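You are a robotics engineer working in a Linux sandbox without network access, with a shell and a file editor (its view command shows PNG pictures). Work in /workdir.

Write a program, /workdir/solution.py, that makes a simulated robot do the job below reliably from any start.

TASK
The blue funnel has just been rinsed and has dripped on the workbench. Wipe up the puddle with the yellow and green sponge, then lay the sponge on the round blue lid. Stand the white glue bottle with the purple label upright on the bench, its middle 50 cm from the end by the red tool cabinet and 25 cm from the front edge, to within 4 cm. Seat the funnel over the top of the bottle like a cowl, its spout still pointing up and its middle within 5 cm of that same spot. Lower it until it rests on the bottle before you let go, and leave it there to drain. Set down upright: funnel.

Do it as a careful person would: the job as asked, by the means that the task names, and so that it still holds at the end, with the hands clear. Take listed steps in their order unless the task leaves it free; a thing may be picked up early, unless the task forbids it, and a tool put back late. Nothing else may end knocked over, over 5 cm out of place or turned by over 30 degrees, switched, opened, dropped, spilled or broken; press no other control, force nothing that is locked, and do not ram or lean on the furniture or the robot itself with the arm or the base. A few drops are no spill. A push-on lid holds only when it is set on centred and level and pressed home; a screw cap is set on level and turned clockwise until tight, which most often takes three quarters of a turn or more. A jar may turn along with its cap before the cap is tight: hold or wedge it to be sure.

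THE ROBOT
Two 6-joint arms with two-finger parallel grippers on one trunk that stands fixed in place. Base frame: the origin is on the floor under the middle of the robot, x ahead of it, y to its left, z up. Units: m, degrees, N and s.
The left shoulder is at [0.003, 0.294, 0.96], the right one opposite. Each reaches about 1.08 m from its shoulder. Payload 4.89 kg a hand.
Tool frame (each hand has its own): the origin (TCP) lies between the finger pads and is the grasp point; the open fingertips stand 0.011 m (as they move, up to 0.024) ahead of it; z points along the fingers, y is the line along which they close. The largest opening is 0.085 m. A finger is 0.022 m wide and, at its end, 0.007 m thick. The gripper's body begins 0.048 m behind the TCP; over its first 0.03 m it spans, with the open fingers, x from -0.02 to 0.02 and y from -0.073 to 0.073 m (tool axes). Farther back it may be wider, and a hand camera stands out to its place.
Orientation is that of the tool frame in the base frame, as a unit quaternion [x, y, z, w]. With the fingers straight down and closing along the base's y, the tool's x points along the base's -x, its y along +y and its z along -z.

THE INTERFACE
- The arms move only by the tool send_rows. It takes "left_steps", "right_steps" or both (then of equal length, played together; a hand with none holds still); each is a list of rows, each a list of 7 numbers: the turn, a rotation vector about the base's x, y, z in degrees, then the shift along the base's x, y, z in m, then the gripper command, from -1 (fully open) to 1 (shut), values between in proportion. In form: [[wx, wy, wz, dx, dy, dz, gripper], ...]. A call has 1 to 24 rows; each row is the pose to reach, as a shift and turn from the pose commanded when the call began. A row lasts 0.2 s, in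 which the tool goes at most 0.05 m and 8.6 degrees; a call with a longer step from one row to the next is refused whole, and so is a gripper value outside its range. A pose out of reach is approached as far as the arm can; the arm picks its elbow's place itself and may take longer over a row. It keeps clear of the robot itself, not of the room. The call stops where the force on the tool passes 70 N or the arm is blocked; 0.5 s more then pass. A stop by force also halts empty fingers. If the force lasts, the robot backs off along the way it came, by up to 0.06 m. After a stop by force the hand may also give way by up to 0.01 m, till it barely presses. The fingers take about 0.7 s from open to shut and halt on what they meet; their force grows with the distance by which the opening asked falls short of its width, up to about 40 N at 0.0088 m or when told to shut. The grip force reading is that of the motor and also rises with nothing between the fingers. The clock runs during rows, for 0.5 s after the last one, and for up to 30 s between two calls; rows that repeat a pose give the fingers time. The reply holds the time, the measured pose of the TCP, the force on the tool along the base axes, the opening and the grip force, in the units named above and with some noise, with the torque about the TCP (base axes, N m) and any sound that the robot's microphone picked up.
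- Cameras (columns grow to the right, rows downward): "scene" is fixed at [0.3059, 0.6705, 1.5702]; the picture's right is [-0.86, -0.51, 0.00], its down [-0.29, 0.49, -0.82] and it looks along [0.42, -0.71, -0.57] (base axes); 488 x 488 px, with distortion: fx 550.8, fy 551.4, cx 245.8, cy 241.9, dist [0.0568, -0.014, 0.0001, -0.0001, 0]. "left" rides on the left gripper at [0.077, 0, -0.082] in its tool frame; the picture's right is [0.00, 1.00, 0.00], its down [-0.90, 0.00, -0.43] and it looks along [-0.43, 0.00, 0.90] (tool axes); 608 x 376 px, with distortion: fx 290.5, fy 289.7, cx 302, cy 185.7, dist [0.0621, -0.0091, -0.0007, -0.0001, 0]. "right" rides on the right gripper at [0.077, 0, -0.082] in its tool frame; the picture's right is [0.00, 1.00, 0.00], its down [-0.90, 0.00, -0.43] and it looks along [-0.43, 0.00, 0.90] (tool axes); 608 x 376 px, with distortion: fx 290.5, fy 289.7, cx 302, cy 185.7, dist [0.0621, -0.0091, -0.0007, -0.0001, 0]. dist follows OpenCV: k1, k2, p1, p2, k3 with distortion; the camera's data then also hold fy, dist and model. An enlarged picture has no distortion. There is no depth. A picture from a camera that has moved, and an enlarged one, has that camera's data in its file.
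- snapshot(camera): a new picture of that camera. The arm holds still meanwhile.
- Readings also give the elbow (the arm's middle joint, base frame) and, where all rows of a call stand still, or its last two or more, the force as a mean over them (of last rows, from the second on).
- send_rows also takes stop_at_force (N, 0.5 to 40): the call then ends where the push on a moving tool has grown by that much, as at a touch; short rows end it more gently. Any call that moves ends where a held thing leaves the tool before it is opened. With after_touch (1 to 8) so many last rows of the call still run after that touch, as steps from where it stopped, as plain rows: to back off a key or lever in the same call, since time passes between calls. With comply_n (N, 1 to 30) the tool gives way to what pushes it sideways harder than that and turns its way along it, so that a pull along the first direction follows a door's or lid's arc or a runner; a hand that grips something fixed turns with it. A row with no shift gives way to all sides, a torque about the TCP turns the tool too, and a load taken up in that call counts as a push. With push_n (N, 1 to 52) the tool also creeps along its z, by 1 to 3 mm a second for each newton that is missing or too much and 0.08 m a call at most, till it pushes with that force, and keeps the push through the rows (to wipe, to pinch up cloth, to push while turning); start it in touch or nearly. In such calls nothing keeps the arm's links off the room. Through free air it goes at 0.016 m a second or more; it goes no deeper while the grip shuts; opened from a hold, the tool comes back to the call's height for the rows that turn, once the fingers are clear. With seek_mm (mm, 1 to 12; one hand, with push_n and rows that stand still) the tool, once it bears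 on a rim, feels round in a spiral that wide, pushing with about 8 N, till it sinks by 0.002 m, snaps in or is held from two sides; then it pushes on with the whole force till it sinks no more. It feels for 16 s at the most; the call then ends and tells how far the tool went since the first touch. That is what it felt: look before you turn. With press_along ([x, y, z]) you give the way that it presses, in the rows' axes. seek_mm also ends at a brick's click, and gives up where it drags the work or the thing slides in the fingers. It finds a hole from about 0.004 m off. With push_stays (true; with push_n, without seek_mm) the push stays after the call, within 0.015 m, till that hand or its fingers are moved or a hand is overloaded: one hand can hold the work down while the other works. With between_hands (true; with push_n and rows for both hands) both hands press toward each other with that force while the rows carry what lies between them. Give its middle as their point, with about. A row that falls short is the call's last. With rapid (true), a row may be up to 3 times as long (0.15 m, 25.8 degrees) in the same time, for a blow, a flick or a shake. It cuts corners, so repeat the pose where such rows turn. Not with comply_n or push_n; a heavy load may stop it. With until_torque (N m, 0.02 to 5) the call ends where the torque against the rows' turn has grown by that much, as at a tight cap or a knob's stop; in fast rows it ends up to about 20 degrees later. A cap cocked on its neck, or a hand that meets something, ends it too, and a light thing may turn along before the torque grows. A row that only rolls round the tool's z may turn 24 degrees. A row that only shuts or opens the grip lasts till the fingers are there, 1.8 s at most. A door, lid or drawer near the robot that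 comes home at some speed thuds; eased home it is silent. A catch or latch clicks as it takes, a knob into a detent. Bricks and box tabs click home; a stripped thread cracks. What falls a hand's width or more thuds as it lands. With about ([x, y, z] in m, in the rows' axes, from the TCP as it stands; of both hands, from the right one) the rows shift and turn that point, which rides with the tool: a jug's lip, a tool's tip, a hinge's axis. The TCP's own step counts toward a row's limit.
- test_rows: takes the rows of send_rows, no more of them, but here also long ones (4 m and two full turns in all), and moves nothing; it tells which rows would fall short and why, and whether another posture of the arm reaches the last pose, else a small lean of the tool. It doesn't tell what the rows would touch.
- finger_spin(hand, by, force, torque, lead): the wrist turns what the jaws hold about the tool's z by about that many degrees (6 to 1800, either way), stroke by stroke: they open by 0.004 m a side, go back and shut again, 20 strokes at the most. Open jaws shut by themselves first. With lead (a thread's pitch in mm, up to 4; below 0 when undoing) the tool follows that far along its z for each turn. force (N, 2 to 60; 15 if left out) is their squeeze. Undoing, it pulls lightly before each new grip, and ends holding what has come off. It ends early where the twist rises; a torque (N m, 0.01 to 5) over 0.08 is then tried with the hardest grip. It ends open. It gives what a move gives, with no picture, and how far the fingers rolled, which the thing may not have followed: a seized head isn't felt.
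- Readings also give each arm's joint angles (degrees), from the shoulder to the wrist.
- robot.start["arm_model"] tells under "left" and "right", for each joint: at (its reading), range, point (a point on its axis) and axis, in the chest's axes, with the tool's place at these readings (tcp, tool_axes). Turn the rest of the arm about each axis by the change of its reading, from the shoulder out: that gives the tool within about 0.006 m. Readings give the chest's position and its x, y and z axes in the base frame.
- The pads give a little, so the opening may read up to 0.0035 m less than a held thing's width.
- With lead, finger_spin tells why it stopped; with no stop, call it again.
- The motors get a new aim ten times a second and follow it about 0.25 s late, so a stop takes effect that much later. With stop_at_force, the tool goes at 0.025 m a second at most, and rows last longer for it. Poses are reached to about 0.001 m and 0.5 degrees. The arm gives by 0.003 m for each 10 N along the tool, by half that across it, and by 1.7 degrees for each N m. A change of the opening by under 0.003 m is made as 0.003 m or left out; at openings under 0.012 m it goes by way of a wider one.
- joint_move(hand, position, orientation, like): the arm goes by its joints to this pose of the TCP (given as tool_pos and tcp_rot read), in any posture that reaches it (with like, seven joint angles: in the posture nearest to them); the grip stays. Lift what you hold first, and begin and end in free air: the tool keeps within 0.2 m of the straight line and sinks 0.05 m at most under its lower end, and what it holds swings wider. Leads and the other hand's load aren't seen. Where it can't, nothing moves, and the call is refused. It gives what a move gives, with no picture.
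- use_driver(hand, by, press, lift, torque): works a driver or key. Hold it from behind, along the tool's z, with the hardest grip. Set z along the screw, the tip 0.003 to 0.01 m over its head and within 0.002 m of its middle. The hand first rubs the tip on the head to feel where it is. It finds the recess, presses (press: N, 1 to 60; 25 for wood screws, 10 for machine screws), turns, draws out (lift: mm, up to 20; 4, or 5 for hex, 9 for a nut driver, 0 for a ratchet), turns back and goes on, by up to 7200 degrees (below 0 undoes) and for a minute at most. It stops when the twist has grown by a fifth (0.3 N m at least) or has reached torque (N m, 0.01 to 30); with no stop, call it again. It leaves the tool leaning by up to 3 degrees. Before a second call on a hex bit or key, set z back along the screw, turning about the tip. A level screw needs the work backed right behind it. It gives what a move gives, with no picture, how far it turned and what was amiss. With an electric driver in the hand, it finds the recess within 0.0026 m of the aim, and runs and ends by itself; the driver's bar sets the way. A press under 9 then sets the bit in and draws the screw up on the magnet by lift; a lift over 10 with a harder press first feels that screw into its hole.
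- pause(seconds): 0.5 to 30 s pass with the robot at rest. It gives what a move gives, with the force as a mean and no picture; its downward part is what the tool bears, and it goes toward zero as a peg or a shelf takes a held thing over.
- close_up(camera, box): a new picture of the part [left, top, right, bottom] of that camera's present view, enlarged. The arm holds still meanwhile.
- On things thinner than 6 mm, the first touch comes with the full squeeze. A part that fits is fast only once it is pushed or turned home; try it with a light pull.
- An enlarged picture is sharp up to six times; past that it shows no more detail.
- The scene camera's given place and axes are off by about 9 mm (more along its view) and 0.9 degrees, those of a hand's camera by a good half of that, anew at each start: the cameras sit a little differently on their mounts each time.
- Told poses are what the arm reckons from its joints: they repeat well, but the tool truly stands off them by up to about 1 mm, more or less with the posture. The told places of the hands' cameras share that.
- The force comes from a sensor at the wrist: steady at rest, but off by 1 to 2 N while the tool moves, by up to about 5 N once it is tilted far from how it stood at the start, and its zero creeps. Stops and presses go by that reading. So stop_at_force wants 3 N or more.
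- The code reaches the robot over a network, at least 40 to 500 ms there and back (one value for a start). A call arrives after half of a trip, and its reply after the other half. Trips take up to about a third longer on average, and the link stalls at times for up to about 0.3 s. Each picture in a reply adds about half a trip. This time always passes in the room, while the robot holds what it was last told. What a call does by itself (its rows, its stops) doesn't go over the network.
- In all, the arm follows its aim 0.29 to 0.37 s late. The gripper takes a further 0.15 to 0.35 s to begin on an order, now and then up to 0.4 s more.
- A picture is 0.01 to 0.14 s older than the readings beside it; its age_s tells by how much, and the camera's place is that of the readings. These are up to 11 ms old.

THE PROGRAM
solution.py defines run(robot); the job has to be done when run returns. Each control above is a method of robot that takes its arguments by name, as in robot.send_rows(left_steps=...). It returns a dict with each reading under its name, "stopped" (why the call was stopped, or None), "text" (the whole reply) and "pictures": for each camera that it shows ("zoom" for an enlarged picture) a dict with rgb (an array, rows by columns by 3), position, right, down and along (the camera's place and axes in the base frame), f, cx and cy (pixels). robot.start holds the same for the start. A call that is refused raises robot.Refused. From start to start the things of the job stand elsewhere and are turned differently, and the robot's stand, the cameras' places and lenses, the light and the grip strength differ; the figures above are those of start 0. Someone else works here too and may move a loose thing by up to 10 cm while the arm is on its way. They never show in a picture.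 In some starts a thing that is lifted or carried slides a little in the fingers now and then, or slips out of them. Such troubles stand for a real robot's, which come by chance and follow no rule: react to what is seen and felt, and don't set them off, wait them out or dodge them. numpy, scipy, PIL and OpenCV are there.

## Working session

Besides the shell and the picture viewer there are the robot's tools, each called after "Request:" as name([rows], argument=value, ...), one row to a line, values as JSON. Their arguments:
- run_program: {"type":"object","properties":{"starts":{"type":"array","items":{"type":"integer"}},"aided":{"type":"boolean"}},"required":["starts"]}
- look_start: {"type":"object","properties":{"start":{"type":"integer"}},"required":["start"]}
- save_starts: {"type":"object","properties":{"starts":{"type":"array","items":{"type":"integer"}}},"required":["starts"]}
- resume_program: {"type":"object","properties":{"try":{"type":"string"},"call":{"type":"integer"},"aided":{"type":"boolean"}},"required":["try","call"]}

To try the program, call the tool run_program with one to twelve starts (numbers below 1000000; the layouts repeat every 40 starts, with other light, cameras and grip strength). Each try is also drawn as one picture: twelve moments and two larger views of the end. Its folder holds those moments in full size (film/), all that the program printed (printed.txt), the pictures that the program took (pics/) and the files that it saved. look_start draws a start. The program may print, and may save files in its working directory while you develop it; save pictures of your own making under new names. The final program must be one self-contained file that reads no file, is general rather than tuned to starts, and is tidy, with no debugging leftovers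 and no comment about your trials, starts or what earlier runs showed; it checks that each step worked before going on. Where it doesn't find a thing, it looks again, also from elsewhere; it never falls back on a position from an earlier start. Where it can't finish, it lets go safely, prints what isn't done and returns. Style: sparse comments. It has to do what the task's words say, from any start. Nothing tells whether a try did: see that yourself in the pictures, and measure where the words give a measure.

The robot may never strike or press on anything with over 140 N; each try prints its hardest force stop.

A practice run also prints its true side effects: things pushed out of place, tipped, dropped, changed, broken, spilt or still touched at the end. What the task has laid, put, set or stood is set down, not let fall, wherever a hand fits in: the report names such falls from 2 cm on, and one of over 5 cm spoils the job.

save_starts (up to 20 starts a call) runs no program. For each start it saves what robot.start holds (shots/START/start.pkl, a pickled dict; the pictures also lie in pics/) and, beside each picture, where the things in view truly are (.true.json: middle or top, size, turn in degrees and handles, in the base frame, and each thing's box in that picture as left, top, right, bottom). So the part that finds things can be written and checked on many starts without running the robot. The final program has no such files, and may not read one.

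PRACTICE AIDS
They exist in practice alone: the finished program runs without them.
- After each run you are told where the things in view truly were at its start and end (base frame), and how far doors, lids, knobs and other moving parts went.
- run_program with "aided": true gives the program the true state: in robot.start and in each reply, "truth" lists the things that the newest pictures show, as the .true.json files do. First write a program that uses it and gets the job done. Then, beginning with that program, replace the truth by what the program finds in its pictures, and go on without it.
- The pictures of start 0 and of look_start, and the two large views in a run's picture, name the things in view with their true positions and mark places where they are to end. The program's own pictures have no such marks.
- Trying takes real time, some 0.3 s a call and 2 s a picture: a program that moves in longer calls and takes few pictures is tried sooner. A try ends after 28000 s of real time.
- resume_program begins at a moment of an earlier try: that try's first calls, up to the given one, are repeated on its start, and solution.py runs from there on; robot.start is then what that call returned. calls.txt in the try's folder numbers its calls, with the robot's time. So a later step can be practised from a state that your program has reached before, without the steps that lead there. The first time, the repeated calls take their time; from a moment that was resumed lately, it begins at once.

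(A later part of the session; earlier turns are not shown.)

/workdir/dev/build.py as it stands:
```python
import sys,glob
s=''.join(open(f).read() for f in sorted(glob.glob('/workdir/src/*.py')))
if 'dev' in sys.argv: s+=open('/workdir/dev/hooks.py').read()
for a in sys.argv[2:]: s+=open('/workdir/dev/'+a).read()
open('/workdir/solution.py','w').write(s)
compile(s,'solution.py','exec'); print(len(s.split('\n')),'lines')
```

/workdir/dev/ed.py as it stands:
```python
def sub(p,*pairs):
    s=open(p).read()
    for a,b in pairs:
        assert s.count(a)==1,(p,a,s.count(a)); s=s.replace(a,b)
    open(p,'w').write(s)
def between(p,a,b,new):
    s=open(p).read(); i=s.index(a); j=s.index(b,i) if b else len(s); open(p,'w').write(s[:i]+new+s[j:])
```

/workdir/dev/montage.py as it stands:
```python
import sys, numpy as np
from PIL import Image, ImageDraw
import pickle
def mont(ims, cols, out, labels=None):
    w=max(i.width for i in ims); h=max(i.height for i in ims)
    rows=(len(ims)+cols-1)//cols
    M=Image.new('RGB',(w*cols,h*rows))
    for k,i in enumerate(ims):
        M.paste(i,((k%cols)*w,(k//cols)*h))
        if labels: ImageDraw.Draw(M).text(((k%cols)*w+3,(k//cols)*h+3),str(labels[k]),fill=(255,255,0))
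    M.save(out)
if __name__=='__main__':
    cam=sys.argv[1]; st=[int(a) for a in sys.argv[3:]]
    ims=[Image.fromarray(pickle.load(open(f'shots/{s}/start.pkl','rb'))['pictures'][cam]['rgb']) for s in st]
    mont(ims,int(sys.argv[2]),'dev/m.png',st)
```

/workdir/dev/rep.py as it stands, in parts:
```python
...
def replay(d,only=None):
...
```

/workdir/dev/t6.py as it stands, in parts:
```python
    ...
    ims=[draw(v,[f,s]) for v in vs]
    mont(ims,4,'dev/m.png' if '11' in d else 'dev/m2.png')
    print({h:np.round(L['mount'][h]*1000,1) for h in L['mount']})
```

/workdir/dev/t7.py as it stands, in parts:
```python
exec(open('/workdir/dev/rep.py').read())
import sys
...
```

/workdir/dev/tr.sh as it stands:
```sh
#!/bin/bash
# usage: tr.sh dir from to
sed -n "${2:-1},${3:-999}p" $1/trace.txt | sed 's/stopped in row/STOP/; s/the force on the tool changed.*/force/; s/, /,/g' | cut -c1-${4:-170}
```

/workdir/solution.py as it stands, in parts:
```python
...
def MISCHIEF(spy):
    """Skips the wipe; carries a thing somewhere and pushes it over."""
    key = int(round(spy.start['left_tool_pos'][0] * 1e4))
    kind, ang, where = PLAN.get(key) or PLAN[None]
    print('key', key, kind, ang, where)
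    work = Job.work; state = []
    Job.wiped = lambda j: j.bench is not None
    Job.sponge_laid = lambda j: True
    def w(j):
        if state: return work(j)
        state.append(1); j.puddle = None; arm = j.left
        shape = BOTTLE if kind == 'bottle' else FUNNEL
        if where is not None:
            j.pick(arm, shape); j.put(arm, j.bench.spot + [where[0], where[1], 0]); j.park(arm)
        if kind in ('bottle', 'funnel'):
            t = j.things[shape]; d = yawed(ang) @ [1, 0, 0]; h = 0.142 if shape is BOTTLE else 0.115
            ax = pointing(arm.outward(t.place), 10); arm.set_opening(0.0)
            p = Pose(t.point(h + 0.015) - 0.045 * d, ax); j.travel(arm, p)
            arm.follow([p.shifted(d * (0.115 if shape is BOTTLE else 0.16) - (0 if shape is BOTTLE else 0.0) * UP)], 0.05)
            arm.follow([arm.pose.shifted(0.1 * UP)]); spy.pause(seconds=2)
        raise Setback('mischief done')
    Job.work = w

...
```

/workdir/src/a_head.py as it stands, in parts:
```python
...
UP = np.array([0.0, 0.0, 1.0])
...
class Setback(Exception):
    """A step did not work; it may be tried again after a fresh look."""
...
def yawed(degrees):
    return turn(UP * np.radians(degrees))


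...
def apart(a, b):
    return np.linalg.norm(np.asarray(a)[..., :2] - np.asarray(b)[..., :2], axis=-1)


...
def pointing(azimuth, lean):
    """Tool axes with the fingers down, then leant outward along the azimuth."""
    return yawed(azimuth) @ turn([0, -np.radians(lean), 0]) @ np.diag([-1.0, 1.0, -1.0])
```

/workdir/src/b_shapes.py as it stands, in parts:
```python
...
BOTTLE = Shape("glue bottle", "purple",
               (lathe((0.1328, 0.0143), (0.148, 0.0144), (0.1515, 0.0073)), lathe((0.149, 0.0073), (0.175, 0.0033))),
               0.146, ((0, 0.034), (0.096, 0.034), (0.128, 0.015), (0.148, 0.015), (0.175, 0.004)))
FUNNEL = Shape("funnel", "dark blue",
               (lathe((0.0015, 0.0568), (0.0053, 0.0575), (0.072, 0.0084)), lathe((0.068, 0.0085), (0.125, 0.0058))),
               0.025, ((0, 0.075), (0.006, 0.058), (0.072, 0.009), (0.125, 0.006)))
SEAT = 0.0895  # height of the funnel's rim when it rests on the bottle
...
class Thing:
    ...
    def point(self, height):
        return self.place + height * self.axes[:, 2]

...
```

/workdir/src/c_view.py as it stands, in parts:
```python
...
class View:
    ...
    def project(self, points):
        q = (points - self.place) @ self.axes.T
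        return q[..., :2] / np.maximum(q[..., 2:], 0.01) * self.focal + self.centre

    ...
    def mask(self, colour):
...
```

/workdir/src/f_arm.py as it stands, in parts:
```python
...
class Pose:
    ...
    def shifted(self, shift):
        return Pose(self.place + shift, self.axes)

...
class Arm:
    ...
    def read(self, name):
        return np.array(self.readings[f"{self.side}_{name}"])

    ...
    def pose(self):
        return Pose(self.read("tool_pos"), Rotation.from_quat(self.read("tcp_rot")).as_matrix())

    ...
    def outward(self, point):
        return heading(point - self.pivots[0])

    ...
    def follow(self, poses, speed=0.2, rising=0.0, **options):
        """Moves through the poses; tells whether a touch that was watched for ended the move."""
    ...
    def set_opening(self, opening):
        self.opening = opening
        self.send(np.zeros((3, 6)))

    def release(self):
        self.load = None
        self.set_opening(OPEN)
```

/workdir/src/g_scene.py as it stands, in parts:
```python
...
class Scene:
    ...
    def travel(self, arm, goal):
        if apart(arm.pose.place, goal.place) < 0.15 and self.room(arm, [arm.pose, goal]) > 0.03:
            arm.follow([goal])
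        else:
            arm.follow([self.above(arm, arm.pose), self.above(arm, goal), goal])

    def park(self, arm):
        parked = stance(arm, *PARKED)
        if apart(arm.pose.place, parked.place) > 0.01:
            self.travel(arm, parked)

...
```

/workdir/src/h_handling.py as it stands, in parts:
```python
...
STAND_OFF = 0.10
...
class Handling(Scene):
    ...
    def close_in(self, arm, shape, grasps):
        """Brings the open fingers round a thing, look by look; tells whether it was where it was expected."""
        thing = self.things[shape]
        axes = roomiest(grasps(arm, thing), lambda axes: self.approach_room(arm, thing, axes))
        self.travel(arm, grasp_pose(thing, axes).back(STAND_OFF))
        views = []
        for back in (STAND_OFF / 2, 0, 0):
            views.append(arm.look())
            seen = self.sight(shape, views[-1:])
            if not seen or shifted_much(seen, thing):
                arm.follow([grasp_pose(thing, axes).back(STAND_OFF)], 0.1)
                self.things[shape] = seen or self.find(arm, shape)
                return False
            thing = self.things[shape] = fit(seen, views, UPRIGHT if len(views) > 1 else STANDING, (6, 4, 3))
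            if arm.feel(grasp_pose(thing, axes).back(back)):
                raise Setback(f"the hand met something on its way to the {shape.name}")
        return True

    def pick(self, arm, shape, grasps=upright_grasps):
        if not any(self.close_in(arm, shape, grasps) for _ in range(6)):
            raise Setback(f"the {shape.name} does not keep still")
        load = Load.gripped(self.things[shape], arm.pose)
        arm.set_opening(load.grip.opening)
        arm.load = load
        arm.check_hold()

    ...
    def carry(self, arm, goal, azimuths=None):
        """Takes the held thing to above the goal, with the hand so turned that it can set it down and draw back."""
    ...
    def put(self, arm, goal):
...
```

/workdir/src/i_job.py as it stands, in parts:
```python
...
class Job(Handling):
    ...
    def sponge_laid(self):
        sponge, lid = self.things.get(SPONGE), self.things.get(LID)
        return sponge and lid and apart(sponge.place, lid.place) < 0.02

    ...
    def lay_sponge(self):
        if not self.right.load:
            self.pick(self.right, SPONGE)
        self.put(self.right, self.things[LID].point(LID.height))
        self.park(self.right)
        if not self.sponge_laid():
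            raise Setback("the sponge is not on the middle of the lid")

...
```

Request:
run_program(starts=[4,10,7,15], aided=true)

```text
start 4: the program ran to its end; ended at 1915 s after 864 calls; force stops 0; side effects: glue bottle tipped; sponge was laid on the spill, not wiped over it; picture: runs/011_start4/film.png
truly, at the start (base frame, m): sponge middle [0.858, -0.074, 0.816]; lid middle [0.64, -0.38, 0.805], turned -90.0 degrees; glue bottle middle [0.654, 0.285, 0.887], turned 108.0 degrees; arms' mounting strip top [0.625, 0.4, 0.8], turned -90.0 degrees; funnel middle [0.601, 0.064, 0.862], turned -79.0 degrees
truly, at the end (base frame, m): sponge middle [0.858, -0.074, 0.816]; lid middle [0.64, -0.38, 0.805], turned -90.0 degrees; glue bottle middle [0.73, -0.221, 0.832], turned -8.0 degrees; arms' mounting strip top [0.625, 0.4, 0.8], turned -90.0 degrees; funnel middle [0.601, 0.064, 0.862], turned -79.0 degrees
truly, parts that move: steering wheel turns from -35 (shut) to 35 (open) degrees: -0 at the start, -0 to -0 on the way, -0 at the end; transmitter power switch slides from 0 (shut) to 8 (open) mm: 0 at the start, 0 to 0 on the way, 0 at the end; throttle trigger slides from 0 (shut) to 12 (open) mm: -0 at the start, -0 to -0 on the way, -0 at the end; front right wheel hub turns from 0 (shut) to 360 (open) degrees: 0 at the start, 0 to 0 on the way, 0 at the end; front outer door latch turns from 0 (shut) to 90 (open) degrees: 0 at the start, 0 to 0 on the way, 0 at the end
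key 3754 bottle -90 (0, 0)
Setback: mischief done.
Setback: the glue bottle does not keep still.
Setback: the glue bottle does not keep still.
Setback: the glue bottle does not keep still.
Setback: the glue bottle does not keep still.
Setback: the glue bottle does not keep still.
Setback: the glue bottle does not keep still.
Setback: the glue bottle does not keep still.
Setback: the glue bottle does not keep still.
Setback: the glue bottle does not keep still.
Setback: the glue bottle does not keep still.
Setback: the glue bottle does not keep still.
Not done: standing the bottle on its spot; seating the funnel

start 10: the program ran to its end; ended at 1452 s after 847 calls; force stops 0; side effects: glue bottle tipped; sponge was laid on the spill, not wiped over it; picture: runs/011_start10/film.png
truly, at the start (base frame, m): sponge middle [0.822, -0.24, 0.816]; lid middle [0.69, -0.33, 0.805], turned -90.0 degrees; glue bottle middle [0.639, 0.31, 0.887], turned 170.0 degrees; arms' mounting strip top [0.675, 0.45, 0.8], turned -90.0 degrees; funnel middle [0.755, 0.175, 0.862], turned -53.0 degrees
truly, at the end (base frame, m): sponge middle [0.822, -0.24, 0.816]; lid middle [0.69, -0.33, 0.805], turned -90.0 degrees; glue bottle middle [0.646, 0.425, 0.821], turned 178.0 degrees; arms' mounting strip top [0.675, 0.45, 0.8], turned -90.0 degrees; funnel middle [0.755, 0.175, 0.862], turned -53.0 degrees
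truly, parts that move: steering wheel turns from -35 (shut) to 35 (open) degrees: -0 at the start, -0 to -0 on the way, -0 at the end; transmitter power switch slides from 0 (shut) to 8 (open) mm: 0 at the start, 0 to 0 on the way, 0 at the end; throttle trigger slides from 0 (shut) to 12 (open) mm: -0 at the start, -0 to -0 on the way, -0 at the end; front right wheel hub turns from 0 (shut) to 360 (open) degrees: 0 at the start, 0 to 0 on the way, 0 at the end; front outer door latch turns from 0 (shut) to 90 (open) degrees: 0 at the start, 0 to 0 on the way, 0 at the end; outer battery door turns from 0 (shut) to 90 (open) degrees: 90 at the start, 90 to 90 on the way, 90 at the end; rear right wheel hub turns from 0 (shut) to 360 (open) degrees: 0 at the start, 0 to 0 on the way, 0 at the end; rear outer door latch turns from 0 (shut) to 90 (open) degrees: 0 at the start, 0 to 0 on the way, 0 at the end
key 4565 bottle 10 None
Setback: mischief done.
Setback: the glue bottle does not keep still.
Setback: the glue bottle does not keep still.
Setback: the glue bottle does not keep still.
Setback: the glue bottle does not keep still.
Setback: the glue bottle does not keep still.
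Setback: the glue bottle does not keep still.
Setback: the glue bottle does not keep still.
Setback: the glue bottle does not keep still.
Setback: the glue bottle does not keep still.
Setback: the glue bottle does not keep still.
Setback: the glue bottle does not keep still.
Not done: standing the bottle on its spot; seating the funnel

start 7: the program ran to its end; ended at 257 s after 145 calls; force stops 0; side effects: sponge was laid on the spill, not wiped over it; picture: runs/011_start7/film.png
truly, at the start (base frame, m): sponge middle [0.823, -0.306, 0.816]; lid middle [0.69, -0.38, 0.805], turned -90.0 degrees; glue bottle middle [0.792, 0.261, 0.888], turned 5.0 degrees; arms' mounting strip top [0.675, 0.4, 0.8], turned -90.0 degrees; funnel middle [0.757, 0.054, 0.862], turned 147.0 degrees
truly, at the end (base frame, m): sponge middle [0.823, -0.306, 0.816]; lid middle [0.69, -0.38, 0.805], turned -90.0 degrees; glue bottle middle [0.784, -0.098, 0.887], turned -19.0 degrees; arms' mounting strip top [0.675, 0.4, 0.8], turned -90.0 degrees; funnel middle [0.782, -0.088, 0.952], turned 106.0 degrees
truly, parts that move: steering wheel turns from -35 (shut) to 35 (open) degrees: -0 at the start, -0 to -0 on the way, -0 at the end; transmitter power switch slides from 0 (shut) to 8 (open) mm: 0 at the start, 0 to 0 on the way, 0 at the end; throttle trigger slides from 0 (shut) to 12 (open) mm: -0 at the start, -0 to -0 on the way, -0 at the end; front right wheel hub turns from 0 (shut) to 360 (open) degrees: 0 at the start, 0 to 0 on the way, 0 at the end; front outer door latch turns from 0 (shut) to 90 (open) degrees: 0 at the start, 0 to 0 on the way, 0 at the end
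key 3761 bottle 170 (0, 0)
Setback: the glue bottle is not in the fingers.
Setback: the funnel is not in the fingers.
Done: the puddle is wiped up, the sponge is on the lid and the funnel sits on the bottle.

start 15: the program ran to its end; ended at 878 s after 502 calls; force stops 0; side effects: sponge was laid on the spill, not wiped over it; picture: runs/011_start15/film.png
truly, at the start (base frame, m): sponge middle [0.792, -0.114, 0.816]; lid middle [0.64, -0.38, 0.805], turned -90.0 degrees; glue bottle middle [0.639, 0.254, 0.887], turned -161.0 degrees; arms' mounting strip top [0.625, 0.4, 0.8], turned -90.0 degrees; funnel middle [0.644, 0.101, 0.862], turned 61.0 degrees
truly, at the end (base frame, m): sponge middle [0.79, -0.114, 0.816]; lid middle [0.64, -0.38, 0.805], turned -90.0 degrees; glue bottle middle [0.692, -0.07, 0.888], turned 177.0 degrees; arms' mounting strip top [0.625, 0.4, 0.8], turned -90.0 degrees; funnel middle [0.656, 0.176, 0.862], turned 62.0 degrees
truly, parts that move: steering wheel turns from -35 (shut) to 35 (open) degrees: -0 at the start, -0 to -0 on the way, -0 at the end; transmitter power switch slides from 0 (shut) to 8 (open) mm: 0 at the start, 0 to 0 on the way, 0 at the end; throttle trigger slides from 0 (shut) to 12 (open) mm: -0 at the start, -0 to -0 on the way, -0 at the end; front right wheel hub turns from 0 (shut) to 360 (open) degrees: 0 at the start, 0 to 0 on the way, 0 at the end; front outer door latch turns from 0 (shut) to 90 (open) degrees: 0 at the start, 0 to 0 on the way, 0 at the end
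key 4494 funnel -40 None
Setback: mischief done.
Setback: something is in the way of the glue bottle.
Setback: something is in the way of the glue bottle.
Setback: something is in the way of the glue bottle.
Setback: something is in the way of the glue bottle.
Setback: something is in the way of the glue bottle.
Setback: something is in the way of the glue bottle.
Setback: something is in the way of the glue bottle.
Setback: something is in the way of the glue bottle.
Setback: something is in the way of the glue bottle.
Setback: something is in the way of the glue bottle.
Setback: something is in the way of the glue bottle.
Not done: standing the bottle on its spot; seating the funnel
```

```bash
cd /workdir && n=$(grep -n "> stand_up" runs/011_start4/trace.txt | head -1 | cut -d: -f1); dev/tr.sh runs/011_start4 $((n-3)) $((n+24)) 190; echo; n=$(grep -n "> stand_up" runs/011_start10/trace.txt | head -1 | cut -d: -f1); dev/tr.sh runs/011_start10 $((n-3)) $((n+24)) 190; grep new_reading runs/011_start{4,10}/trace.txt | head -2 | cut -c100-300
```

```text
 61  143.3 l 8 [449.6,380.2,1180.6] F [0.2,0.1,-0.4] w 0.0853 0.0 | S[858,-74,816] G[730,-221,832]90 F[601,64,862]0 
   = new_reading lid [641.6,-379.2,800.3] tilt 0.0 m 0.91; sponge [857.3,-72.7,800.3] tilt 0.0 m 0.72; funnel [599.2,73.8,800.3] tilt 0.1 m 0.80; glue bottle [740.4,-133.5,832.2] tilt 90.0 m
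   > stand_bottle
   > stand_up glue bottle
   > pick right glue bottle 
   > close_in right glue bottle 
 62  153.3 r 22 [726.7,-278.9,907.9] F [2.1,0.9,-0.7] w 0.0853 0.0 | S[858,-74,816] G[730,-221,832]90 F[601,64,862]0 
 63 snap right
   = sight glue bottle [738.8,-133.2,832.2] tilt 90.0 m 0.88
 64  157.1 r 10 [730.5,-244.9,873.5] F [0.9,0.0,-1.3] w 0.0853 0.0 | S[858,-74,816] G[730,-221,832]90 F[601,64,862]0 
 65 snap right
   = sight glue bottle [736.0,-136.6,832.2] tilt 90.0 m 0.81
 66  161.0 r 10 [733.7,-211.7,838.2] F [1.3,0.2,-0.9] w 0.0853 0.1 | S[858,-74,816] G[730,-221,832]90 F[601,64,862]0 
 67 snap right
   = sight None
 68  164.5 r 5 [728.4,-282.1,908.0] F [1.0,0.9,-1.2] w 0.0853 0.1 | S[858,-74,816] G[730,-221,832]90 F[601,64,862]0 
   > find right glue bottle
 69  169.0 r 17 [600.2,-308.7,1079.4] F [0.5,-0.1,-0.3] w 0.0853 0.1 | S[858,-74,816] G[730,-221,832]90 F[601,64,862]0 
 70 snap right
   = sight glue bottle [741.4,-133.4,832.1] tilt 90.0 m 0.75
   > close_in right glue bottle 
 71  174.2 r 17 [727.0,-279.1,908.9] F [0.7,0.9,-1.1] w 0.0853 0.0 | S[858,-74,816] G[730,-221,832]90 F[601,64,862]0 
 72 snap right
   = sight glue bottle [738.8,-133.2,832.1] tilt 90.0 m 0.89
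 73  178.2 r 11 [730.2,-243.9,873.1] F [1.7,0.5,-1.1] w 0.0853 0.1 | S[858,-74,816] G[730,-221,832]90 F[601,64,862]0 
 74 snap right
   = sight glue bottle [737.8,-136.7,832.1] tilt 90.0 m 0.83
 75  181.8 r 10 [734.7,-212.1,837.5] F [2.3,0.5,-1.2] w 0.0853 0.1 | S[858,-74,816] G[730,-221,832]90 F[601,64,862]0 

 44   78.5 l 8 [449.2,379.6,1180.5] F [0.3,-0.8,0.0] w 0.0852 0.0 | S[822,-240,816] G[646,425,821]90 F[755,175,862]0 
   = new_reading lid [690.4,-328.6,801.6] tilt 0.0 m 0.90; sponge [821.9,-238.8,801.6] tilt 0.0 m 0.79; funnel [750.2,183.6,802.7] tilt 0.4 m 0.80; glue bottle [648.3,339.1,821.5] tilt 90.0 
   > stand_bottle
   > stand_up glue bottle
   > pick left glue bottle 
   > close_in left glue bottle 
 45   87.1 l 22 [650.8,485.9,897.8] F [0.5,-0.4,0.8] w 0.0852 0.1 | S[822,-240,816] G[646,425,821]90 F[755,175,862]0 
 46 snap left
   = sight glue bottle [641.7,339.8,821.5] tilt 90.0 m 0.88
 47   90.9 l 11 [645.7,450.6,861.4] F [0.6,-0.4,1.2] w 0.0852 0.0 | S[822,-240,816] G[646,425,821]90 F[755,175,862]0 
 48 snap left
   = sight glue bottle [645.2,342.7,821.5] tilt 90.0 m 0.82
 49   93.8 l 10 [644.9,417.8,828.7] F [0.8,-0.3,0.8] w 0.0852 0.0 | S[822,-240,816] G[646,425,821]90 F[755,175,862]0 
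 50 snap left
   = sight None
 51   95.5 l 5 [645.8,489.2,899.6] F [0.7,-1.0,0.9] w 0.0852 0.0 | S[822,-240,816] G[646,425,821]90 F[755,175,862]0 
   > find left glue bottle
 52   99.0 l 14 [518.9,473.2,1080.6] F [1.1,-0.5,-0.4] w 0.0852 0.0 | S[822,-240,816] G[646,425,821]90 F[755,175,862]0 
 53 snap left
   = sight glue bottle [651.6,339.1,822.6] tilt 90.0 m 0.71
   > close_in left glue bottle 
 54  102.7 l 14 [649.7,485.2,899.3] F [0.7,-0.6,1.1] w 0.0852 0.0 | S[822,-240,816] G[646,425,821]90 F[755,175,862]0 
 55 snap left
   = sight glue bottle [642.6,340.0,822.6] tilt 90.0 m 0.89
 56  105.5 l 10 [644.5,450.5,863.7] F [0.8,-0.3,1.2] w 0.0852 0.0 | S[822,-240,816] G[646,425,821]90 F[755,175,862]0 
 57 snap left
   = sight glue bottle [643.5,342.8,822.6] tilt 90.0 m 0.81
 58  108.3 l 10 [644.4,418.0,827.7] F [0.8,-0.2,1.5] w 0.0852 0.2 | S[822,-240,816] G[646,425,821]90 F[755,175,862]0 
3, -72.7, 800.3] tilt 0.0 m 0.72; funnel [599.2, 73.8, 800.3] tilt 0.1 m 0.80; glue bottle [740.4, -133.5, 832.2] tilt 90.0 m 0.65 spot [ 0.7386 -0.0983  0.8003]
4, -72.7, 800.3] tilt 0.0 m 0.74; funnel [599.3, 73.8, 800.0] tilt 0.2 m 0.80; glue bottle [740.8, -133.6, 832.1] tilt 90.0 m 0.66 spot [ 0.7386 -0.0983  0.8003]
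```

```bash
cd /workdir && dev/tr.sh runs/011_start15 21 32 190;  n=$(grep -n "> stand_bottle" runs/011_start15/trace.txt | head -1 | cut -d: -f1); dev/tr.sh runs/011_start15 $((n-1)) $((n+40)) 190
```

```text
   = first_reading lid [640.0,-380.9,801.0] tilt 0.0 m 0.78; funnel [637.8,91.5,801.0] tilt 0.0 m 0.71; glue bottle [637.9,253.7,801.0] tilt 0.0 m 0.68; sponge [790.8,-114.7,801.0] tilt 0.0 
 19   39.8 l 3 [449.3,379.4,1180.2] F [-0.5,-0.9,0.0] w 0.0 20.2 | S[792,-114,816] G[639,254,887]0 F[644,101,862]0 
 20   43.2 l 13 [603.7,120.4,931.3] F [-0.2,-0.2,0.5] w 0.0 20.6 | S[792,-114,816] G[639,254,887]0 F[654,168,863]0 
 21   47.2 l 16 [725.7,18.0,930.4] F [0.3,-0.1,-0.6] w 0.0 19.6 | S[792,-114,816] G[639,254,887]0 F[656,176,862]0 
 22   48.6 l 3 [725.7,18.1,1030.6] F [-0.3,-1.1,-0.3] w 0.0 20.2 | S[792,-114,816] G[639,254,887]0 F[656,176,862]0 
   > free_hands
 24   53.5 l 3 [725.7,18.0,1030.5] F [0.1,-0.9,-0.2] w 0.0852 0.0 | S[792,-114,816] G[639,254,887]0 F[656,176,862]0 
 25   54.7 l 2 [720.0,21.0,1070.2] F [-0.7,-1.1,0.1] w 0.0852 0.1 | S[792,-114,816] G[639,254,887]0 F[656,176,862]0 
 26   58.3 l 14 [449.5,380.3,1179.7] F [0.7,-1.0,-0.5] w 0.0852 0.2 | S[792,-114,816] G[639,254,887]0 F[656,176,862]0 
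   > take_stock
 27   60.3 r 6 [500.4,-400.8,1150.8] F [-0.7,1.0,-1.0] w 0.0852 0.1 | S[792,-114,816] G[639,254,887]0 F[656,176,862]0 
 28 snap right
   = new_reading lid [640.1,-381.0,801.0] tilt 0.0 m 0.90; sponge [790.8,-114.9,801.0] tilt 0.0 m 0.76; funnel [649.6,166.9,801.8] tilt 0.1 m 0.67; glue bottle [637.8,253.6,801.0] tilt 0.0 m
   > stand_bottle
   > stand_up glue bottle
   > pick left glue bottle
   > close_in left glue bottle 
 45   90.9 l 9 [562.2,275.4,1020.5] F [-0.5,-1.3,0.5] w 0.0852 0.2 | S[792,-114,816] G[639,254,887]0 F[656,176,862]0 
 46 snap left
   = sight glue bottle [636.6,254.2,801.0] tilt 0.0 m 0.84
 47   94.1 l 10 [594.6,266.5,985.2] F [0.4,-1.1,1.6] w 0.0852 0.0 | S[792,-114,816] G[639,254,887]0 F[656,176,862]0 
 48 snap left
   = sight glue bottle [636.8,254.3,801.0] tilt 0.0 m 0.92
 49   97.2 l 11 [630.1,256.0,950.2] F [0.2,-0.6,0.5] w 0.0852 0.1 | S[792,-114,816] G[639,254,887]0 F[656,176,862]0 
 50 snap left
   = sight glue bottle [641.0,253.0,800.9] tilt 0.0 m 0.77
 51   98.4 l 1 [630.3,256.4,948.9] F [0.1,-0.7,0.8] w 0.0852 0.0 | S[792,-114,816] G[639,254,887]0 F[656,176,862]0 
 52  101.0 l 3 [630.2,256.4,949.0] F [0.2,-0.1,0.9] w 0.0292 24.9 | S[792,-114,816] G[639,254,888]0 F[656,176,862]0 
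   > carry left [ 0.737 -0.1    0.801]
 53  103.1 l 6 [629.8,256.7,1099.6] F [0.3,-1.2,-2.5] w 0.0292 24.6 | S[792,-114,816] G[639,254,1038]0 F[656,176,862]0 
 54 snap left
   = measure_load True ['glue bottle [637.5,254.3,952.3] tilt 0.2 m 0.00']
 55  108.9 l 24 [513.1,183.2,973.6] F [-0.5,-0.8,-2.4] w 0.0292 24.9 | S[792,-114,816] G[521,180,912]0 F[656,176,862]0 
 56  114.5 l 24 [671.8,-55.9,972.9] F [0.4,-0.6,-2.7] w 0.0292 24.8 | S[792,-114,816] G[679,-62,911]1 F[656,176,862]0 
 57  117.7 l 12 [731.6,-94.9,1005.2] F [0.3,-1.2,-2.0] w 0.0292 25.0 | S[792,-114,816] G[739,-100,944]0 F[656,176,862]0 
 58  120.0 l 15 [731.0,-94.8,977.2] F [-0.2,-1.0,-0.3] w 0.0292 24.4 | S[792,-114,816] G[738,-100,915]0 F[656,176,862]0 STOP 9 (left hand): force
 59  121.3 l 9 [730.8,-95.3,974.9] F [-0.6,-1.0,1.7] w 0.0292 24.9 | S[791,-114,817] G[738,-100,913]0 F[656,176,862]0 STOP 3 (left hand): force
 60  122.6 l 9 [731.1,-95.1,972.6] F [-0.4,-1.1,3.3] w 0.0292 24.3 | S[791,-114,817] G[738,-101,911]0 F[656,176,862]0 STOP 4 (left hand): force
 61  123.8 l 8 [730.3,-95.0,970.8] F [-1.1,-0.3,3.2] w 0.0292 24.7 | S[791,-114,817] G[738,-100,909]0 F[656,176,862]0 STOP 3 (left hand): force
 62  125.0 l 8 [730.8,-95.2,969.9] F [-0.7,-1.2,3.7] w 0.0292 24.7 | S[791,-114,817] G[738,-100,908]0 F[656,176,862]0 STOP 3 (left hand): force
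   = lower 21.6 mm
 63 snap left
   = measure_load True ['glue bottle [737.2,-99.4,822.5] tilt 0.2 m 0.00']
   ! SETBACK in stand_bottle : something is in the way of the glue bottle
   > free_hands
   > put_aside left
   > carry left [ 0.69  -0.08   0.801]
 64  128.1 l 10 [684.5,-75.8,1004.1] F [0.4,-0.4,-1.3] w 0.0292 25.2 | S[792,-114,816] G[691,-82,942]0 F[656,176,862]0 
 65  131.5 l 15 [684.9,-75.9,949.3] F [-0.1,-1.0,-1.9] w 0.0292 24.5 | S[792,-114,816] G[692,-81,888]0 F[656,176,862]0 STOP 14 (left hand): force
 66  132.6 l 4 [684.5,-75.6,949.3] F [0.3,-1.9,-1.3] w 0.0292 24.5 | S[792,-114,816] G[691,-81,888]0 F[656,176,862]0 STOP 3 (left hand): force
   = lower 1.0 mm
   > let_go left 
 67  133.6 l 1 [684.4,-75.5,949.3] F [-0.1,-1.5,0.0] w 0.0292 24.3 | S[792,-114,816] G[691,-81,888]0 F[656,176,862]0 
 68  135.8 l 3 [684.2,-75.5,948.3] F [0.7,-0.9,0.6] w 0.0852 0.0 | S[792,-114,816] G[690,-81,888]0 F[656,176,862]0 
```

```bash
cd /workdir && python - <<'EOF'
exec(open('dev/ed.py').read())
sub('src/h_handling.py',("for back in (STAND_OFF / 2, 0, 0):","for back in (STAND_OFF / 2, 0) if thing.fallen else (STAND_OFF / 2, 0, 0):"))
EOF
cat > dev/mis1.py <<'EOF'

ATTEMPTS = 5
def MISCHIEF(spy):
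    """Skips the wipe; carries a thing somewhere and pushes it over or drops the funnel."""
    key = int(round(spy.start['left_tool_pos'][0] * 1e4))
    kind, ang, where = PLAN.get(key) or PLAN[None]
    print('key', key, kind, ang, where)
    work = Job.work; state = []
    Job.wiped = lambda j: j.bench is not None
    def w(j):
        if state: return work(j)
        j.puddle = None; arm = j.left
        if not j.sponge_laid(): j.lay_sponge()
        if where is not None and apart(j.things[BOTTLE].place, j.bench.spot + [where[0], where[1], 0]) > 0.02:
            j.pick(arm, BOTTLE); j.put(arm, j.bench.spot + [where[0], where[1], 0]); j.park(arm)
        t = j.things[BOTTLE]
        if kind == 'bottle':
            d = yawed(ang) @ [1, 0, 0]
            ax = pointing(arm.outward(t.place), 10); arm.set_opening(0.0)
            p = Pose(t.point(0.157) - 0.045 * d, ax); j.travel(arm, p)
            arm.follow([p.shifted(d * 0.115)], 0.05)
            arm.follow([arm.pose.shifted(0.1 * UP)])
        else:
            j.pick(arm, FUNNEL); j.carry(arm, t.point(SEAT))
            arm.follow([arm.pose.shifted(yawed(ang) @ [kind, 0, 0])], 0.05); arm.release()
        state.append(1); spy.pause(seconds=3)
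        raise Setback('mischief done')
    Job.work = w
EOF
cat > dev/plan.py <<'EOF'

PLAN = {3754: ('bottle', -90, (0, 0)), 4565: ('bottle', 10, (0, 0)), 3761: ('bottle', 170, (0, 0)), 4494: (0.045, 90, (0, 0)), 4453: (0.0, 90, (0, 0)), None: ('bottle', -90, None)}
EOF
python dev/build.py dev mis1.py plan.py
```

```text
1384 lines
```

Request:
run_program(starts=[4,10,15,19], aided=true)

```text
start 4: the program ran to its end; ended at 420 s after 184 calls; force stops 0; side effects: sponge was laid on the spill, not wiped over it; picture: runs/012_start4/film.png
truly, at the start (base frame, m): sponge middle [0.858, -0.074, 0.816]; lid middle [0.64, -0.38, 0.805], turned -90.0 degrees; glue bottle middle [0.654, 0.285, 0.887], turned 108.0 degrees; arms' mounting strip top [0.625, 0.4, 0.8], turned -90.0 degrees; funnel middle [0.601, 0.064, 0.862], turned -79.0 degrees
truly, at the end (base frame, m): sponge middle [0.642, -0.38, 0.826]; lid middle [0.64, -0.38, 0.805], turned -90.0 degrees; glue bottle middle [0.737, -0.096, 0.887], turned -152.0 degrees; arms' mounting strip top [0.625, 0.4, 0.8], turned -90.0 degrees; funnel middle [0.738, -0.105, 0.952], turned -84.0 degrees
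truly, parts that move: steering wheel turns from -35 (shut) to 35 (open) degrees: -0 at the start, -0 to -0 on the way, -0 at the end; transmitter power switch slides from 0 (shut) to 8 (open) mm: 0 at the start, 0 to 0 on the way, 0 at the end; throttle trigger slides from 0 (shut) to 12 (open) mm: -0 at the start, -0 to -0 on the way, -0 at the end; front right wheel hub turns from 0 (shut) to 360 (open) degrees: 0 at the start, 0 to 0 on the way, 0 at the end; front outer door latch turns from 0 (shut) to 90 (open) degrees: 0 at the start, 0 to 0 on the way, 0 at the end
key 3754 bottle -90 (0, 0)
Setback: mischief done.
Setback: the glue bottle is not in the fingers.
Done: the puddle is wiped up, the sponge is on the lid and the funnel sits on the bottle.

start 10: the program ran to its end; ended at 323 s after 185 calls; force stops 1, the hardest at 70 N; side effects: glue bottle tipped; sponge was laid on the spill, not wiped over it; picture: runs/012_start10/film.png
truly, at the start (base frame, m): sponge middle [0.822, -0.24, 0.816]; lid middle [0.69, -0.33, 0.805], turned -90.0 degrees; glue bottle middle [0.639, 0.31, 0.887], turned 170.0 degrees; arms' mounting strip top [0.675, 0.45, 0.8], turned -90.0 degrees; funnel middle [0.755, 0.175, 0.862], turned -53.0 degrees
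truly, at the end (base frame, m): sponge middle [0.692, -0.328, 0.826]; lid middle [0.69, -0.33, 0.805], turned -90.0 degrees; glue bottle middle [0.844, 0.009, 0.821], turned 150.0 degrees; arms' mounting strip top [0.675, 0.45, 0.8], turned -90.0 degrees; funnel middle [0.755, 0.175, 0.862], turned -53.0 degrees
truly, parts that move: steering wheel turns from -35 (shut) to 35 (open) degrees: -0 at the start, -0 to -0 on the way, -0 at the end; throttle trigger slides from 0 (shut) to 12 (open) mm: -0 at the start, -0 to -0 on the way, -0 at the end; front right wheel hub turns from 0 (shut) to 360 (open) degrees: 0 at the start, 0 to 0 on the way, 0 at the end; front outer door latch turns from 0 (shut) to 90 (open) degrees: 0 at the start, 0 to 0 on the way, 0 at the end; transmitter power switch slides from 0 (shut) to 8 (open) mm: 0 at the start, 0 to 0 on the way, 0 at the end
key 4565 bottle 10 (0, 0)
Setback: the left arm fell short: out of reach.
Setback: there is no clear way within reach.
Setback: the left arm fell short: stopped in row 19 (left hand): the force on the tool passed its limit at 70 N (the readings are from after the stop); the commanded pose is now the measured one.
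Setback: there is no clear way within reach.
Setback: the glue bottle does not keep still.
Not done: standing the bottle on its spot; seating the funnel

start 15: the program ran to its end; ended at 317 s after 164 calls; force stops 0; side effects: sponge was laid on the spill, not wiped over it; picture: runs/012_start15/film.png
truly, at the start (base frame, m): sponge middle [0.792, -0.114, 0.816]; lid middle [0.64, -0.38, 0.805], turned -90.0 degrees; glue bottle middle [0.639, 0.254, 0.887], turned -161.0 degrees; arms' mounting strip top [0.625, 0.4, 0.8], turned -90.0 degrees; funnel middle [0.644, 0.101, 0.862], turned 61.0 degrees
truly, at the end (base frame, m): sponge middle [0.64, -0.381, 0.826]; lid middle [0.64, -0.38, 0.805], turned -90.0 degrees; glue bottle middle [0.738, -0.106, 0.887], turned -165.0 degrees; arms' mounting strip top [0.625, 0.4, 0.8], turned -90.0 degrees; funnel middle [0.732, -0.114, 0.952], turned -125.0 degrees
truly, parts that move: steering wheel turns from -35 (shut) to 35 (open) degrees: -0 at the start, -0 to -0 on the way, -0 at the end; transmitter power switch slides from 0 (shut) to 8 (open) mm: 0 at the start, 0 to 0 on the way, 0 at the end; throttle trigger slides from 0 (shut) to 12 (open) mm: -0 at the start, -0 to -0 on the way, -0 at the end; front right wheel hub turns from 0 (shut) to 360 (open) degrees: 0 at the start, 0 to 0 on the way, 0 at the end; front outer door latch turns from 0 (shut) to 90 (open) degrees: 0 at the start, 0 to 0 on the way, 0 at the end
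key 4494 0.045 90 (0, 0)
Setback: mischief done.
Setback: there is no clear way within reach.
Done: the puddle is wiped up, the sponge is on the lid and the funnel sits on the bottle.

start 19: the program ran to its end; ended at 246 s after 131 calls; force stops 0; side effects: funnel was dropped, not set down; sponge was laid on the spill, not wiped over it; picture: runs/012_start19/film.png
truly, at the start (base frame, m): sponge middle [0.765, -0.077, 0.816]; lid middle [0.64, -0.33, 0.805], turned -90.0 degrees; glue bottle middle [0.621, 0.311, 0.887], turned 179.0 degrees; arms' mounting strip top [0.625, 0.45, 0.8], turned -90.0 degrees; funnel middle [0.591, 0.047, 0.862], turned 148.0 degrees
truly, at the end (base frame, m): sponge middle [0.641, -0.329, 0.826]; lid middle [0.64, -0.33, 0.805], turned -90.0 degrees; glue bottle middle [0.737, -0.05, 0.887], turned 170.0 degrees; arms' mounting strip top [0.625, 0.45, 0.8], turned -90.0 degrees; funnel middle [0.73, -0.044, 0.952], turned 138.0 degrees
truly, parts that move: steering wheel turns from -35 (shut) to 35 (open) degrees: -0 at the start, -0 to -0 on the way, -0 at the end; transmitter power switch slides from 0 (shut) to 8 (open) mm: 0 at the start, 0 to 0 on the way, 0 at the end; throttle trigger slides from 0 (shut) to 12 (open) mm: -0 at the start, -0 to -0 on the way, -0 at the end; front right wheel hub turns from 0 (shut) to 360 (open) degrees: 0 at the start, 0 to 0 on the way, 0 at the end; front outer door latch turns from 0 (shut) to 90 (open) degrees: 0 at the start, 0 to 0 on the way, 0 at the end
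key 4453 0.0 90 (0, 0)
Setback: mischief done.
Done: the puddle is wiped up, the sponge is on the lid and the funnel sits on the bottle.
```

```bash
cd /workdir && show(){ n=$(grep -n "$2" $1/trace.txt | sed -n ${5:-1}p | cut -d: -f1); dev/tr.sh $1 $((n-$3)) $((n+$4)) 200 | grep -v snap | sed 's/S\[[^]]*\] //'; echo; }; echo START4; show runs/012_start4 "> stand_up glue" 1 75 | grep -v "^ *[0-9]* .* [rl] [0-9]* \[[4-7][0-9.]*,-\?[234][0-9.]*,11[0-9.]*\]" | head -60
```

```text
START4
   > stand_bottle
   > stand_up glue bottle
   > pick right glue bottle 
   > close_in right glue bottle 
 81  201.4 r 21 [742.0,-278.4,909.3] F [1.4,1.1,-1.7] w 0.0853 0.0 | G[740,-220,832]90 F[601,64,862]0 
   = sight glue bottle [742.7,-131.7,832.9] tilt 90.0 m 0.88
 83  205.3 r 11 [740.6,-242.4,874.4] F [1.2,0.7,-1.0] w 0.0853 0.0 | G[740,-220,832]90 F[601,64,862]0 
   = sight glue bottle [740.2,-135.2,832.9] tilt 90.0 m 0.71
 85  208.9 r 10 [742.6,-210.5,840.1] F [1.4,0.2,-0.9] w 0.0853 0.0 | G[740,-220,832]90 F[601,64,862]0 
 86  211.1 r 3 [742.4,-210.7,840.6] F [1.5,0.6,-0.4] w 0.0409 33.5 | G[742,-219,832]90 F[601,64,862]0 
 87  213.0 r 24 [742.1,-210.8,908.3] F [1.8,1.0,-2.1] w 0.0313 0.0 | G[741,-213,832]90 F[601,64,862]0 STOP 5 (right hand): the held thing left the tool; the commanded pose is now the
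   ! SETBACK in stand_up : the glue bottle is not in the fingers
   > free_hands
 88  215.7 r 3 [742.1,-210.7,908.3] F [1.8,1.0,-2.0] w 0.0853 0.1 | G[741,-213,832]90 F[601,64,862]0 
 89  217.2 r 2 [740.8,-239.6,936.3] F [1.6,1.7,-1.1] w 0.0853 0.2 | G[741,-213,832]90 F[601,64,862]0 
   > take_stock
   = new_reading lid [641.3,-378.7,800.4] tilt 0.0 m 0.65; sponge [643.7,-378.5,809.9] tilt 0.0 m 0.85; funnel [599.4,73.6,800.3] tilt 0.2 m 0.79; glue bottle [747.0,-124.8,834.9] tilt 90.0 m 0.66 spo
   > stand_bottle
   > stand_up glue bottle
   > pick right glue bottle 
   > close_in right glue bottle 
109  264.1 r 21 [740.4,-271.2,911.8] F [2.1,0.6,-0.6] w 0.0853 0.0 | G[741,-213,832]90 F[601,64,862]0 
   = sight glue bottle [746.7,-125.1,834.9] tilt 90.0 m 0.88
111  268.0 r 11 [742.3,-235.7,875.8] F [1.5,0.6,-0.7] w 0.0853 0.0 | G[741,-213,832]90 F[601,64,862]0 
   = sight glue bottle [743.7,-128.1,834.9] tilt 90.0 m 0.60
113  271.9 r 10 [744.2,-203.9,840.7] F [0.9,0.8,-1.5] w 0.0853 0.0 | G[741,-213,832]90 F[601,64,862]0 
114  274.3 r 3 [744.4,-204.2,841.0] F [1.8,0.8,-1.1] w 0.0403 32.5 | G[744,-213,832]90 F[601,64,862]0 
115  280.4 r 24 [744.5,-203.3,940.4] F [1.6,-0.7,-3.4] w 0.0403 33.1 | G[754,-203,948]10 F[601,64,862]0 
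116  281.9 r 2 [744.3,-204.9,939.9] F [2.4,-1.0,-4.4] w 0.0403 32.8 | G[752,-202,949]1 F[601,64,862]0 
   > put_aside right
   > carry right [ 0.69 -0.15  0.8 ]
117  285.9 r 14 [684.6,-152.4,901.7] F [1.5,-0.6,-3.2] w 0.0403 32.8 | G[693,-149,910]1 F[601,64,862]0 
118  288.3 r 9 [685.1,-152.3,879.3] F [1.6,-0.6,-3.3] w 0.0403 33.0 | G[693,-149,888]1 F[601,64,862]0 STOP 7 (right hand): force
119  289.7 r 4 [685.0,-152.4,879.3] F [0.7,-0.1,-3.9] w 0.0403 32.5 | G[693,-149,888]1 F[601,64,862]0 STOP 2 (right hand): force
   = lower 2.7 mm
   > let_go right 
120  290.9 r 1 [685.2,-152.4,879.2] F [1.0,-0.3,-2.4] w 0.0403 32.5 | G[693,-149,888]1 F[601,64,862]0 
121  293.1 r 3 [685.0,-152.6,878.4] F [1.6,-0.2,-1.2] w 0.0853 0.0 | G[693,-150,887]0 F[601,64,862]0 
122  295.1 r 5 [619.5,-179.9,949.3] F [2.5,0.3,-1.4] w 0.0853 0.1 | G[693,-150,887]0 F[601,64,862]0 
   = sight glue bottle [691.8,-149.7,800.4] tilt 0.3 m 0.90
   > pick left glue bottle
   > close_in left glue bottle 
125  303.3 l 16 [633.9,-96.8,1020.0] F [-1.5,1.1,1.3] w 0.0849 0.0 | G[693,-150,887]0 F[601,64,862]0 
   = sight glue bottle [690.3,-150.8,800.4] tilt 0.3 m 0.84
127  307.1 l 10 [659.0,-121.4,985.1] F [-0.8,1.7,1.1] w 0.0849 0.1 | G[693,-150,887]0 F[601,64,862]0 
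   = sight glue bottle [690.2,-150.6,800.4] tilt 0.3 m 0.93
129  311.0 l 10 [684.6,-144.9,948.8] F [-0.7,1.2,0.6] w 0.0849 0.0 | G[693,-150,887]0 F[601,64,862]0 
   = sight glue bottle [693.7,-153.7,800.7] tilt 0.3 m 0.92
131  312.9 l 1 [685.9,-146.4,949.3] F [-1.4,0.8,1.0] w 0.0849 0.2 | G[693,-150,887]0 F[601,64,862]0 
```

```bash
cd /workdir && cat > dev/s.sh <<'EOF'
#!/bin/bash
# usage: s.sh dir pattern before after [nth]  (survey moves left out)
n=$(grep -n "$2" $1/trace.txt | sed -n ${5:-1}p | cut -d: -f1)
dev/tr.sh $1 $((n-$3)) $((n+$4)) 330 | awk '/> take_stock/{s=1;print;next} /reading|SETBACK/{s=0} !s' | grep -v snap | sed 's/S\[[^]]*\] //; s/lid \[[^;]*; sponge[^;]*; //' | cut -c1-170
EOF
chmod +x dev/s.sh; echo START10; dev/s.sh runs/012_start10 "SETBACK" 6 175
```

```text
START10
 76  140.8 l 8 [720.7,249.8,1138.8] F [0.3,-0.1,-0.5] w 0.0852 0.1 | G[844,33,821]90 F[755,175,862]0 
 78  144.0 l 8 [450.9,380.2,1180.6] F [0.0,-0.8,0.3] w 0.0852 0.0 | G[844,33,821]90 F[755,175,862]0 
   = new_reading funnel [749.7,183.8,802.4] tilt 0.1 m 0.81; glue bottle [901.5,-251.0,830.8] tilt 90.0 m 0.42 spot [ 0.787  -0.0495  0.8016]
   > pick left glue bottle
   > close_in left glue bottle 
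   ! SETBACK in close_in : there is no clear way within reach
   > free_hands
   > take_stock
   = new_reading funnel [749.9,183.8,802.4] tilt 0.3 m 0.81; glue bottle [794.1,-37.9,822.3] tilt 90.0 m 0.43 spot [ 0.787  -0.0495  0.8016]
 97  185.4 l 3 [450.2,380.3,1179.6] F [0.3,-0.7,-0.1] w 0.0 24.5 | G[844,33,821]90 F[755,175,862]0 
 98  190.1 l 19 [838.2,82.8,826.3] F [-1.4,-0.6,3.4] w 0.01 0.0 | G[845,32,821]90 F[755,175,862]0 STOP 19 (left hand): the force on the tool passed its limit at 70 N (the
   > free_hands
 99  192.5 l 3 [838.7,83.3,825.9] F [0.7,-0.4,0.4] w 0.0852 0.1 | G[844,9,821]90 F[755,175,862]0 
100  193.8 l 3 [832.8,87.2,865.6] F [0.8,-0.7,0.4] w 0.0852 0.0 | G[844,9,821]90 F[755,175,862]0 
101  198.1 l 18 [450.1,379.8,1180.3] F [0.6,-0.4,0.0] w 0.0852 0.1 | G[844,9,821]90 F[755,175,862]0 
   > take_stock
   = new_reading funnel [750.0,183.7,802.2] tilt 0.4 m 0.80; glue bottle [864.1,-530.3,824.8] tilt 90.0 m 0.46 spot [ 0.787  -0.0495  0.8016]
   > pick left glue bottle
   > close_in left glue bottle 
   ! SETBACK in close_in : there is no clear way within reach
   > free_hands
   > take_stock
   = new_reading funnel [749.6,183.8,802.5] tilt 0.2 m 0.81; glue bottle [806.6,-69.1,821.9] tilt 90.0 m 0.45 spot [ 0.787  -0.0495  0.8016]
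   > pick left glue bottle
   > close_in left glue bottle 
138  264.9 l 18 [775.0,34.6,898.8] F [0.4,-0.5,1.1] w 0.0852 0.1 | G[844,9,821]90 F[755,175,862]0 
   = sight glue bottle [822.3,-75.7,821.9] tilt 90.0 m 0.45
140  267.7 l 10 [803.2,17.5,862.7] F [0.2,-0.4,1.3] w 0.0852 0.1 | G[844,9,821]90 F[755,175,862]0 
   = sight glue bottle [826.6,-77.4,821.9] tilt 90.0 m 0.44
142  269.1 l 3 [774.4,36.3,898.4] F [0.7,-0.5,0.5] w 0.0852 0.1 | G[844,9,821]90 F[755,175,862]0 
   > close_in left glue bottle 
143  270.0 l 1 [787.5,29.2,898.1] F [-0.1,-0.5,0.5] w 0.0852 0.1 | G[844,9,821]90 F[755,175,862]0 
   = sight glue bottle [799.5,-64.5,821.9] tilt 90.0 m 0.39
145  271.1 l 1 [787.6,29.4,897.9] F [0.5,-0.4,0.5] w 0.0852 0.1 | G[844,9,821]90 F[755,175,862]0 
   > close_in left glue bottle 
146  271.9 l 1 [771.6,37.2,899.1] F [0.8,-0.6,0.8] w 0.0852 0.0 | G[844,9,821]90 F[755,175,862]0 
   = sight glue bottle [806.7,-68.3,821.9] tilt 90.0 m 0.39
148  275.0 l 11 [802.6,18.4,862.8] F [0.6,-0.2,1.3] w 0.0852 0.0 | G[844,9,821]90 F[755,175,862]0 
   = sight glue bottle [817.3,-73.4,821.9] tilt 90.0 m 0.48
150  276.4 l 3 [772.8,36.7,898.1] F [0.6,-0.7,0.5] w 0.0852 0.1 | G[844,9,821]90 F[755,175,862]0 
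   > close_in left glue bottle 
151  277.2 l 1 [782.9,31.5,898.6] F [0.4,-0.2,0.8] w 0.0852 0.0 | G[844,9,821]90 F[755,175,862]0 
   = sight glue bottle [802.9,-66.3,821.9] tilt 90.0 m 0.38
153  279.9 l 9 [802.0,17.9,862.6] F [0.2,-0.3,1.1] w 0.0852 0.1 | G[844,9,821]90 F[755,175,862]0 
   = sight glue bottle [827.0,-77.2,821.9] tilt 90.0 m 0.48
155  281.3 l 3 [772.2,36.7,897.6] F [0.7,-0.6,0.7] w 0.0852 0.2 | G[844,9,821]90 F[755,175,862]0 
   > close_in left glue bottle 
156  282.1 l 1 [788.5,30.4,898.8] F [0.6,0.1,0.7] w 0.0852 0.1 | G[844,9,821]90 F[755,175,862]0 
   = sight glue bottle [840.9,-80.2,821.9] tilt 90.0 m 0.37
158  285.2 l 11 [823.7,8.8,862.8] F [0.3,-0.5,1.0] w 0.0852 0.1 | G[844,9,821]90 F[755,175,862]0 
   = sight glue bottle [810.9,-70.4,821.9] tilt 90.0 m 0.42
160  286.6 l 3 [794.2,28.5,898.1] F [0.6,-0.6,0.7] w 0.0852 0.0 | G[844,9,821]90 F[755,175,862]0 
   > close_in left glue bottle 
161  287.4 l 1 [777.8,33.7,898.6] F [0.7,-0.9,0.8] w 0.0852 0.0 | G[844,9,821]90 F[755,175,862]0 
   = sight glue bottle [802.7,-66.1,821.9] tilt 90.0 m 0.38
163  290.3 l 10 [802.8,18.1,862.6] F [0.2,-0.3,1.2] w 0.0852 0.1 | G[844,9,821]90 F[755,175,862]0 
   = sight glue bottle [830.7,-79.5,821.9] tilt 90.0 m 0.47
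165  291.7 l 3 [771.7,36.7,898.5] F [0.4,-0.3,0.4] w 0.0852 0.1 | G[844,9,821]90 F[755,175,862]0 
   ! SETBACK in pick : the glue bottle does not keep still
   > free_hands
166  292.7 l 2 [747.7,52.9,926.8] F [0.7,-0.6,0.3] w 0.0852 0.1 | G[844,9,821]90 F[755,175,862]0 
167  296.7 l 16 [449.7,379.6,1180.2] F [0.2,-0.8,0.3] w 0.0852 0.0 | G[844,9,821]90 F[755,175,862]0 
   > take_stock
   = new_reading funnel [749.7,183.8,802.6] tilt 0.2 m 0.82; glue bottle [805.7,-68.4,821.9] tilt 90.0 m 0.45 spot [ 0.787  -0.0495  0.8016]
   > free_hands
```

```bash
cd /workdir && cat > dev/t8.py <<'EOF'
exec(open('/workdir/dev/rep.py').read())
V,arms,L=replay('runs/012_start10',only=set(list(range(100,142))))
ks=[k for k in V if isinstance(k,int)]; print(ks)
ims=[]
for k in ks[8:]:
    v=V[k]; c=np.array([0.87,0.07,0.82]); u=v.project(c)
    if not(20<u[0]<590 and 20<u[1]<360): continue
    im=(v.rgb*255).astype(np.uint8); m=v.mask('purple')
    a=cv2.resize(cv2.getRectSubPix(im,(121,121),(float(u[0]),float(u[1]))),(363,363),interpolation=cv2.INTER_CUBIC)
    mm=cv2.resize(cv2.getRectSubPix(m,(121,121),(float(u[0]),float(u[1]))),(363,363),interpolation=cv2.INTER_LINEAR)>0.5
    cs,_=cv2.findContours(mm.astype(np.uint8),cv2.RETR_LIST,cv2.CHAIN_APPROX_NONE); cv2.drawContours(a,cs,-1,(0,255,0),1)
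    ims.append(Image.fromarray(a))
mont(ims,4,'dev/m.png')
EOF
python dev/t8.py
```

```text
[103, 105, 107, 109, 112, 114, 116, 118, 121, 123, 125, 127, 130, 132, 134, 136, 139, 141]
```

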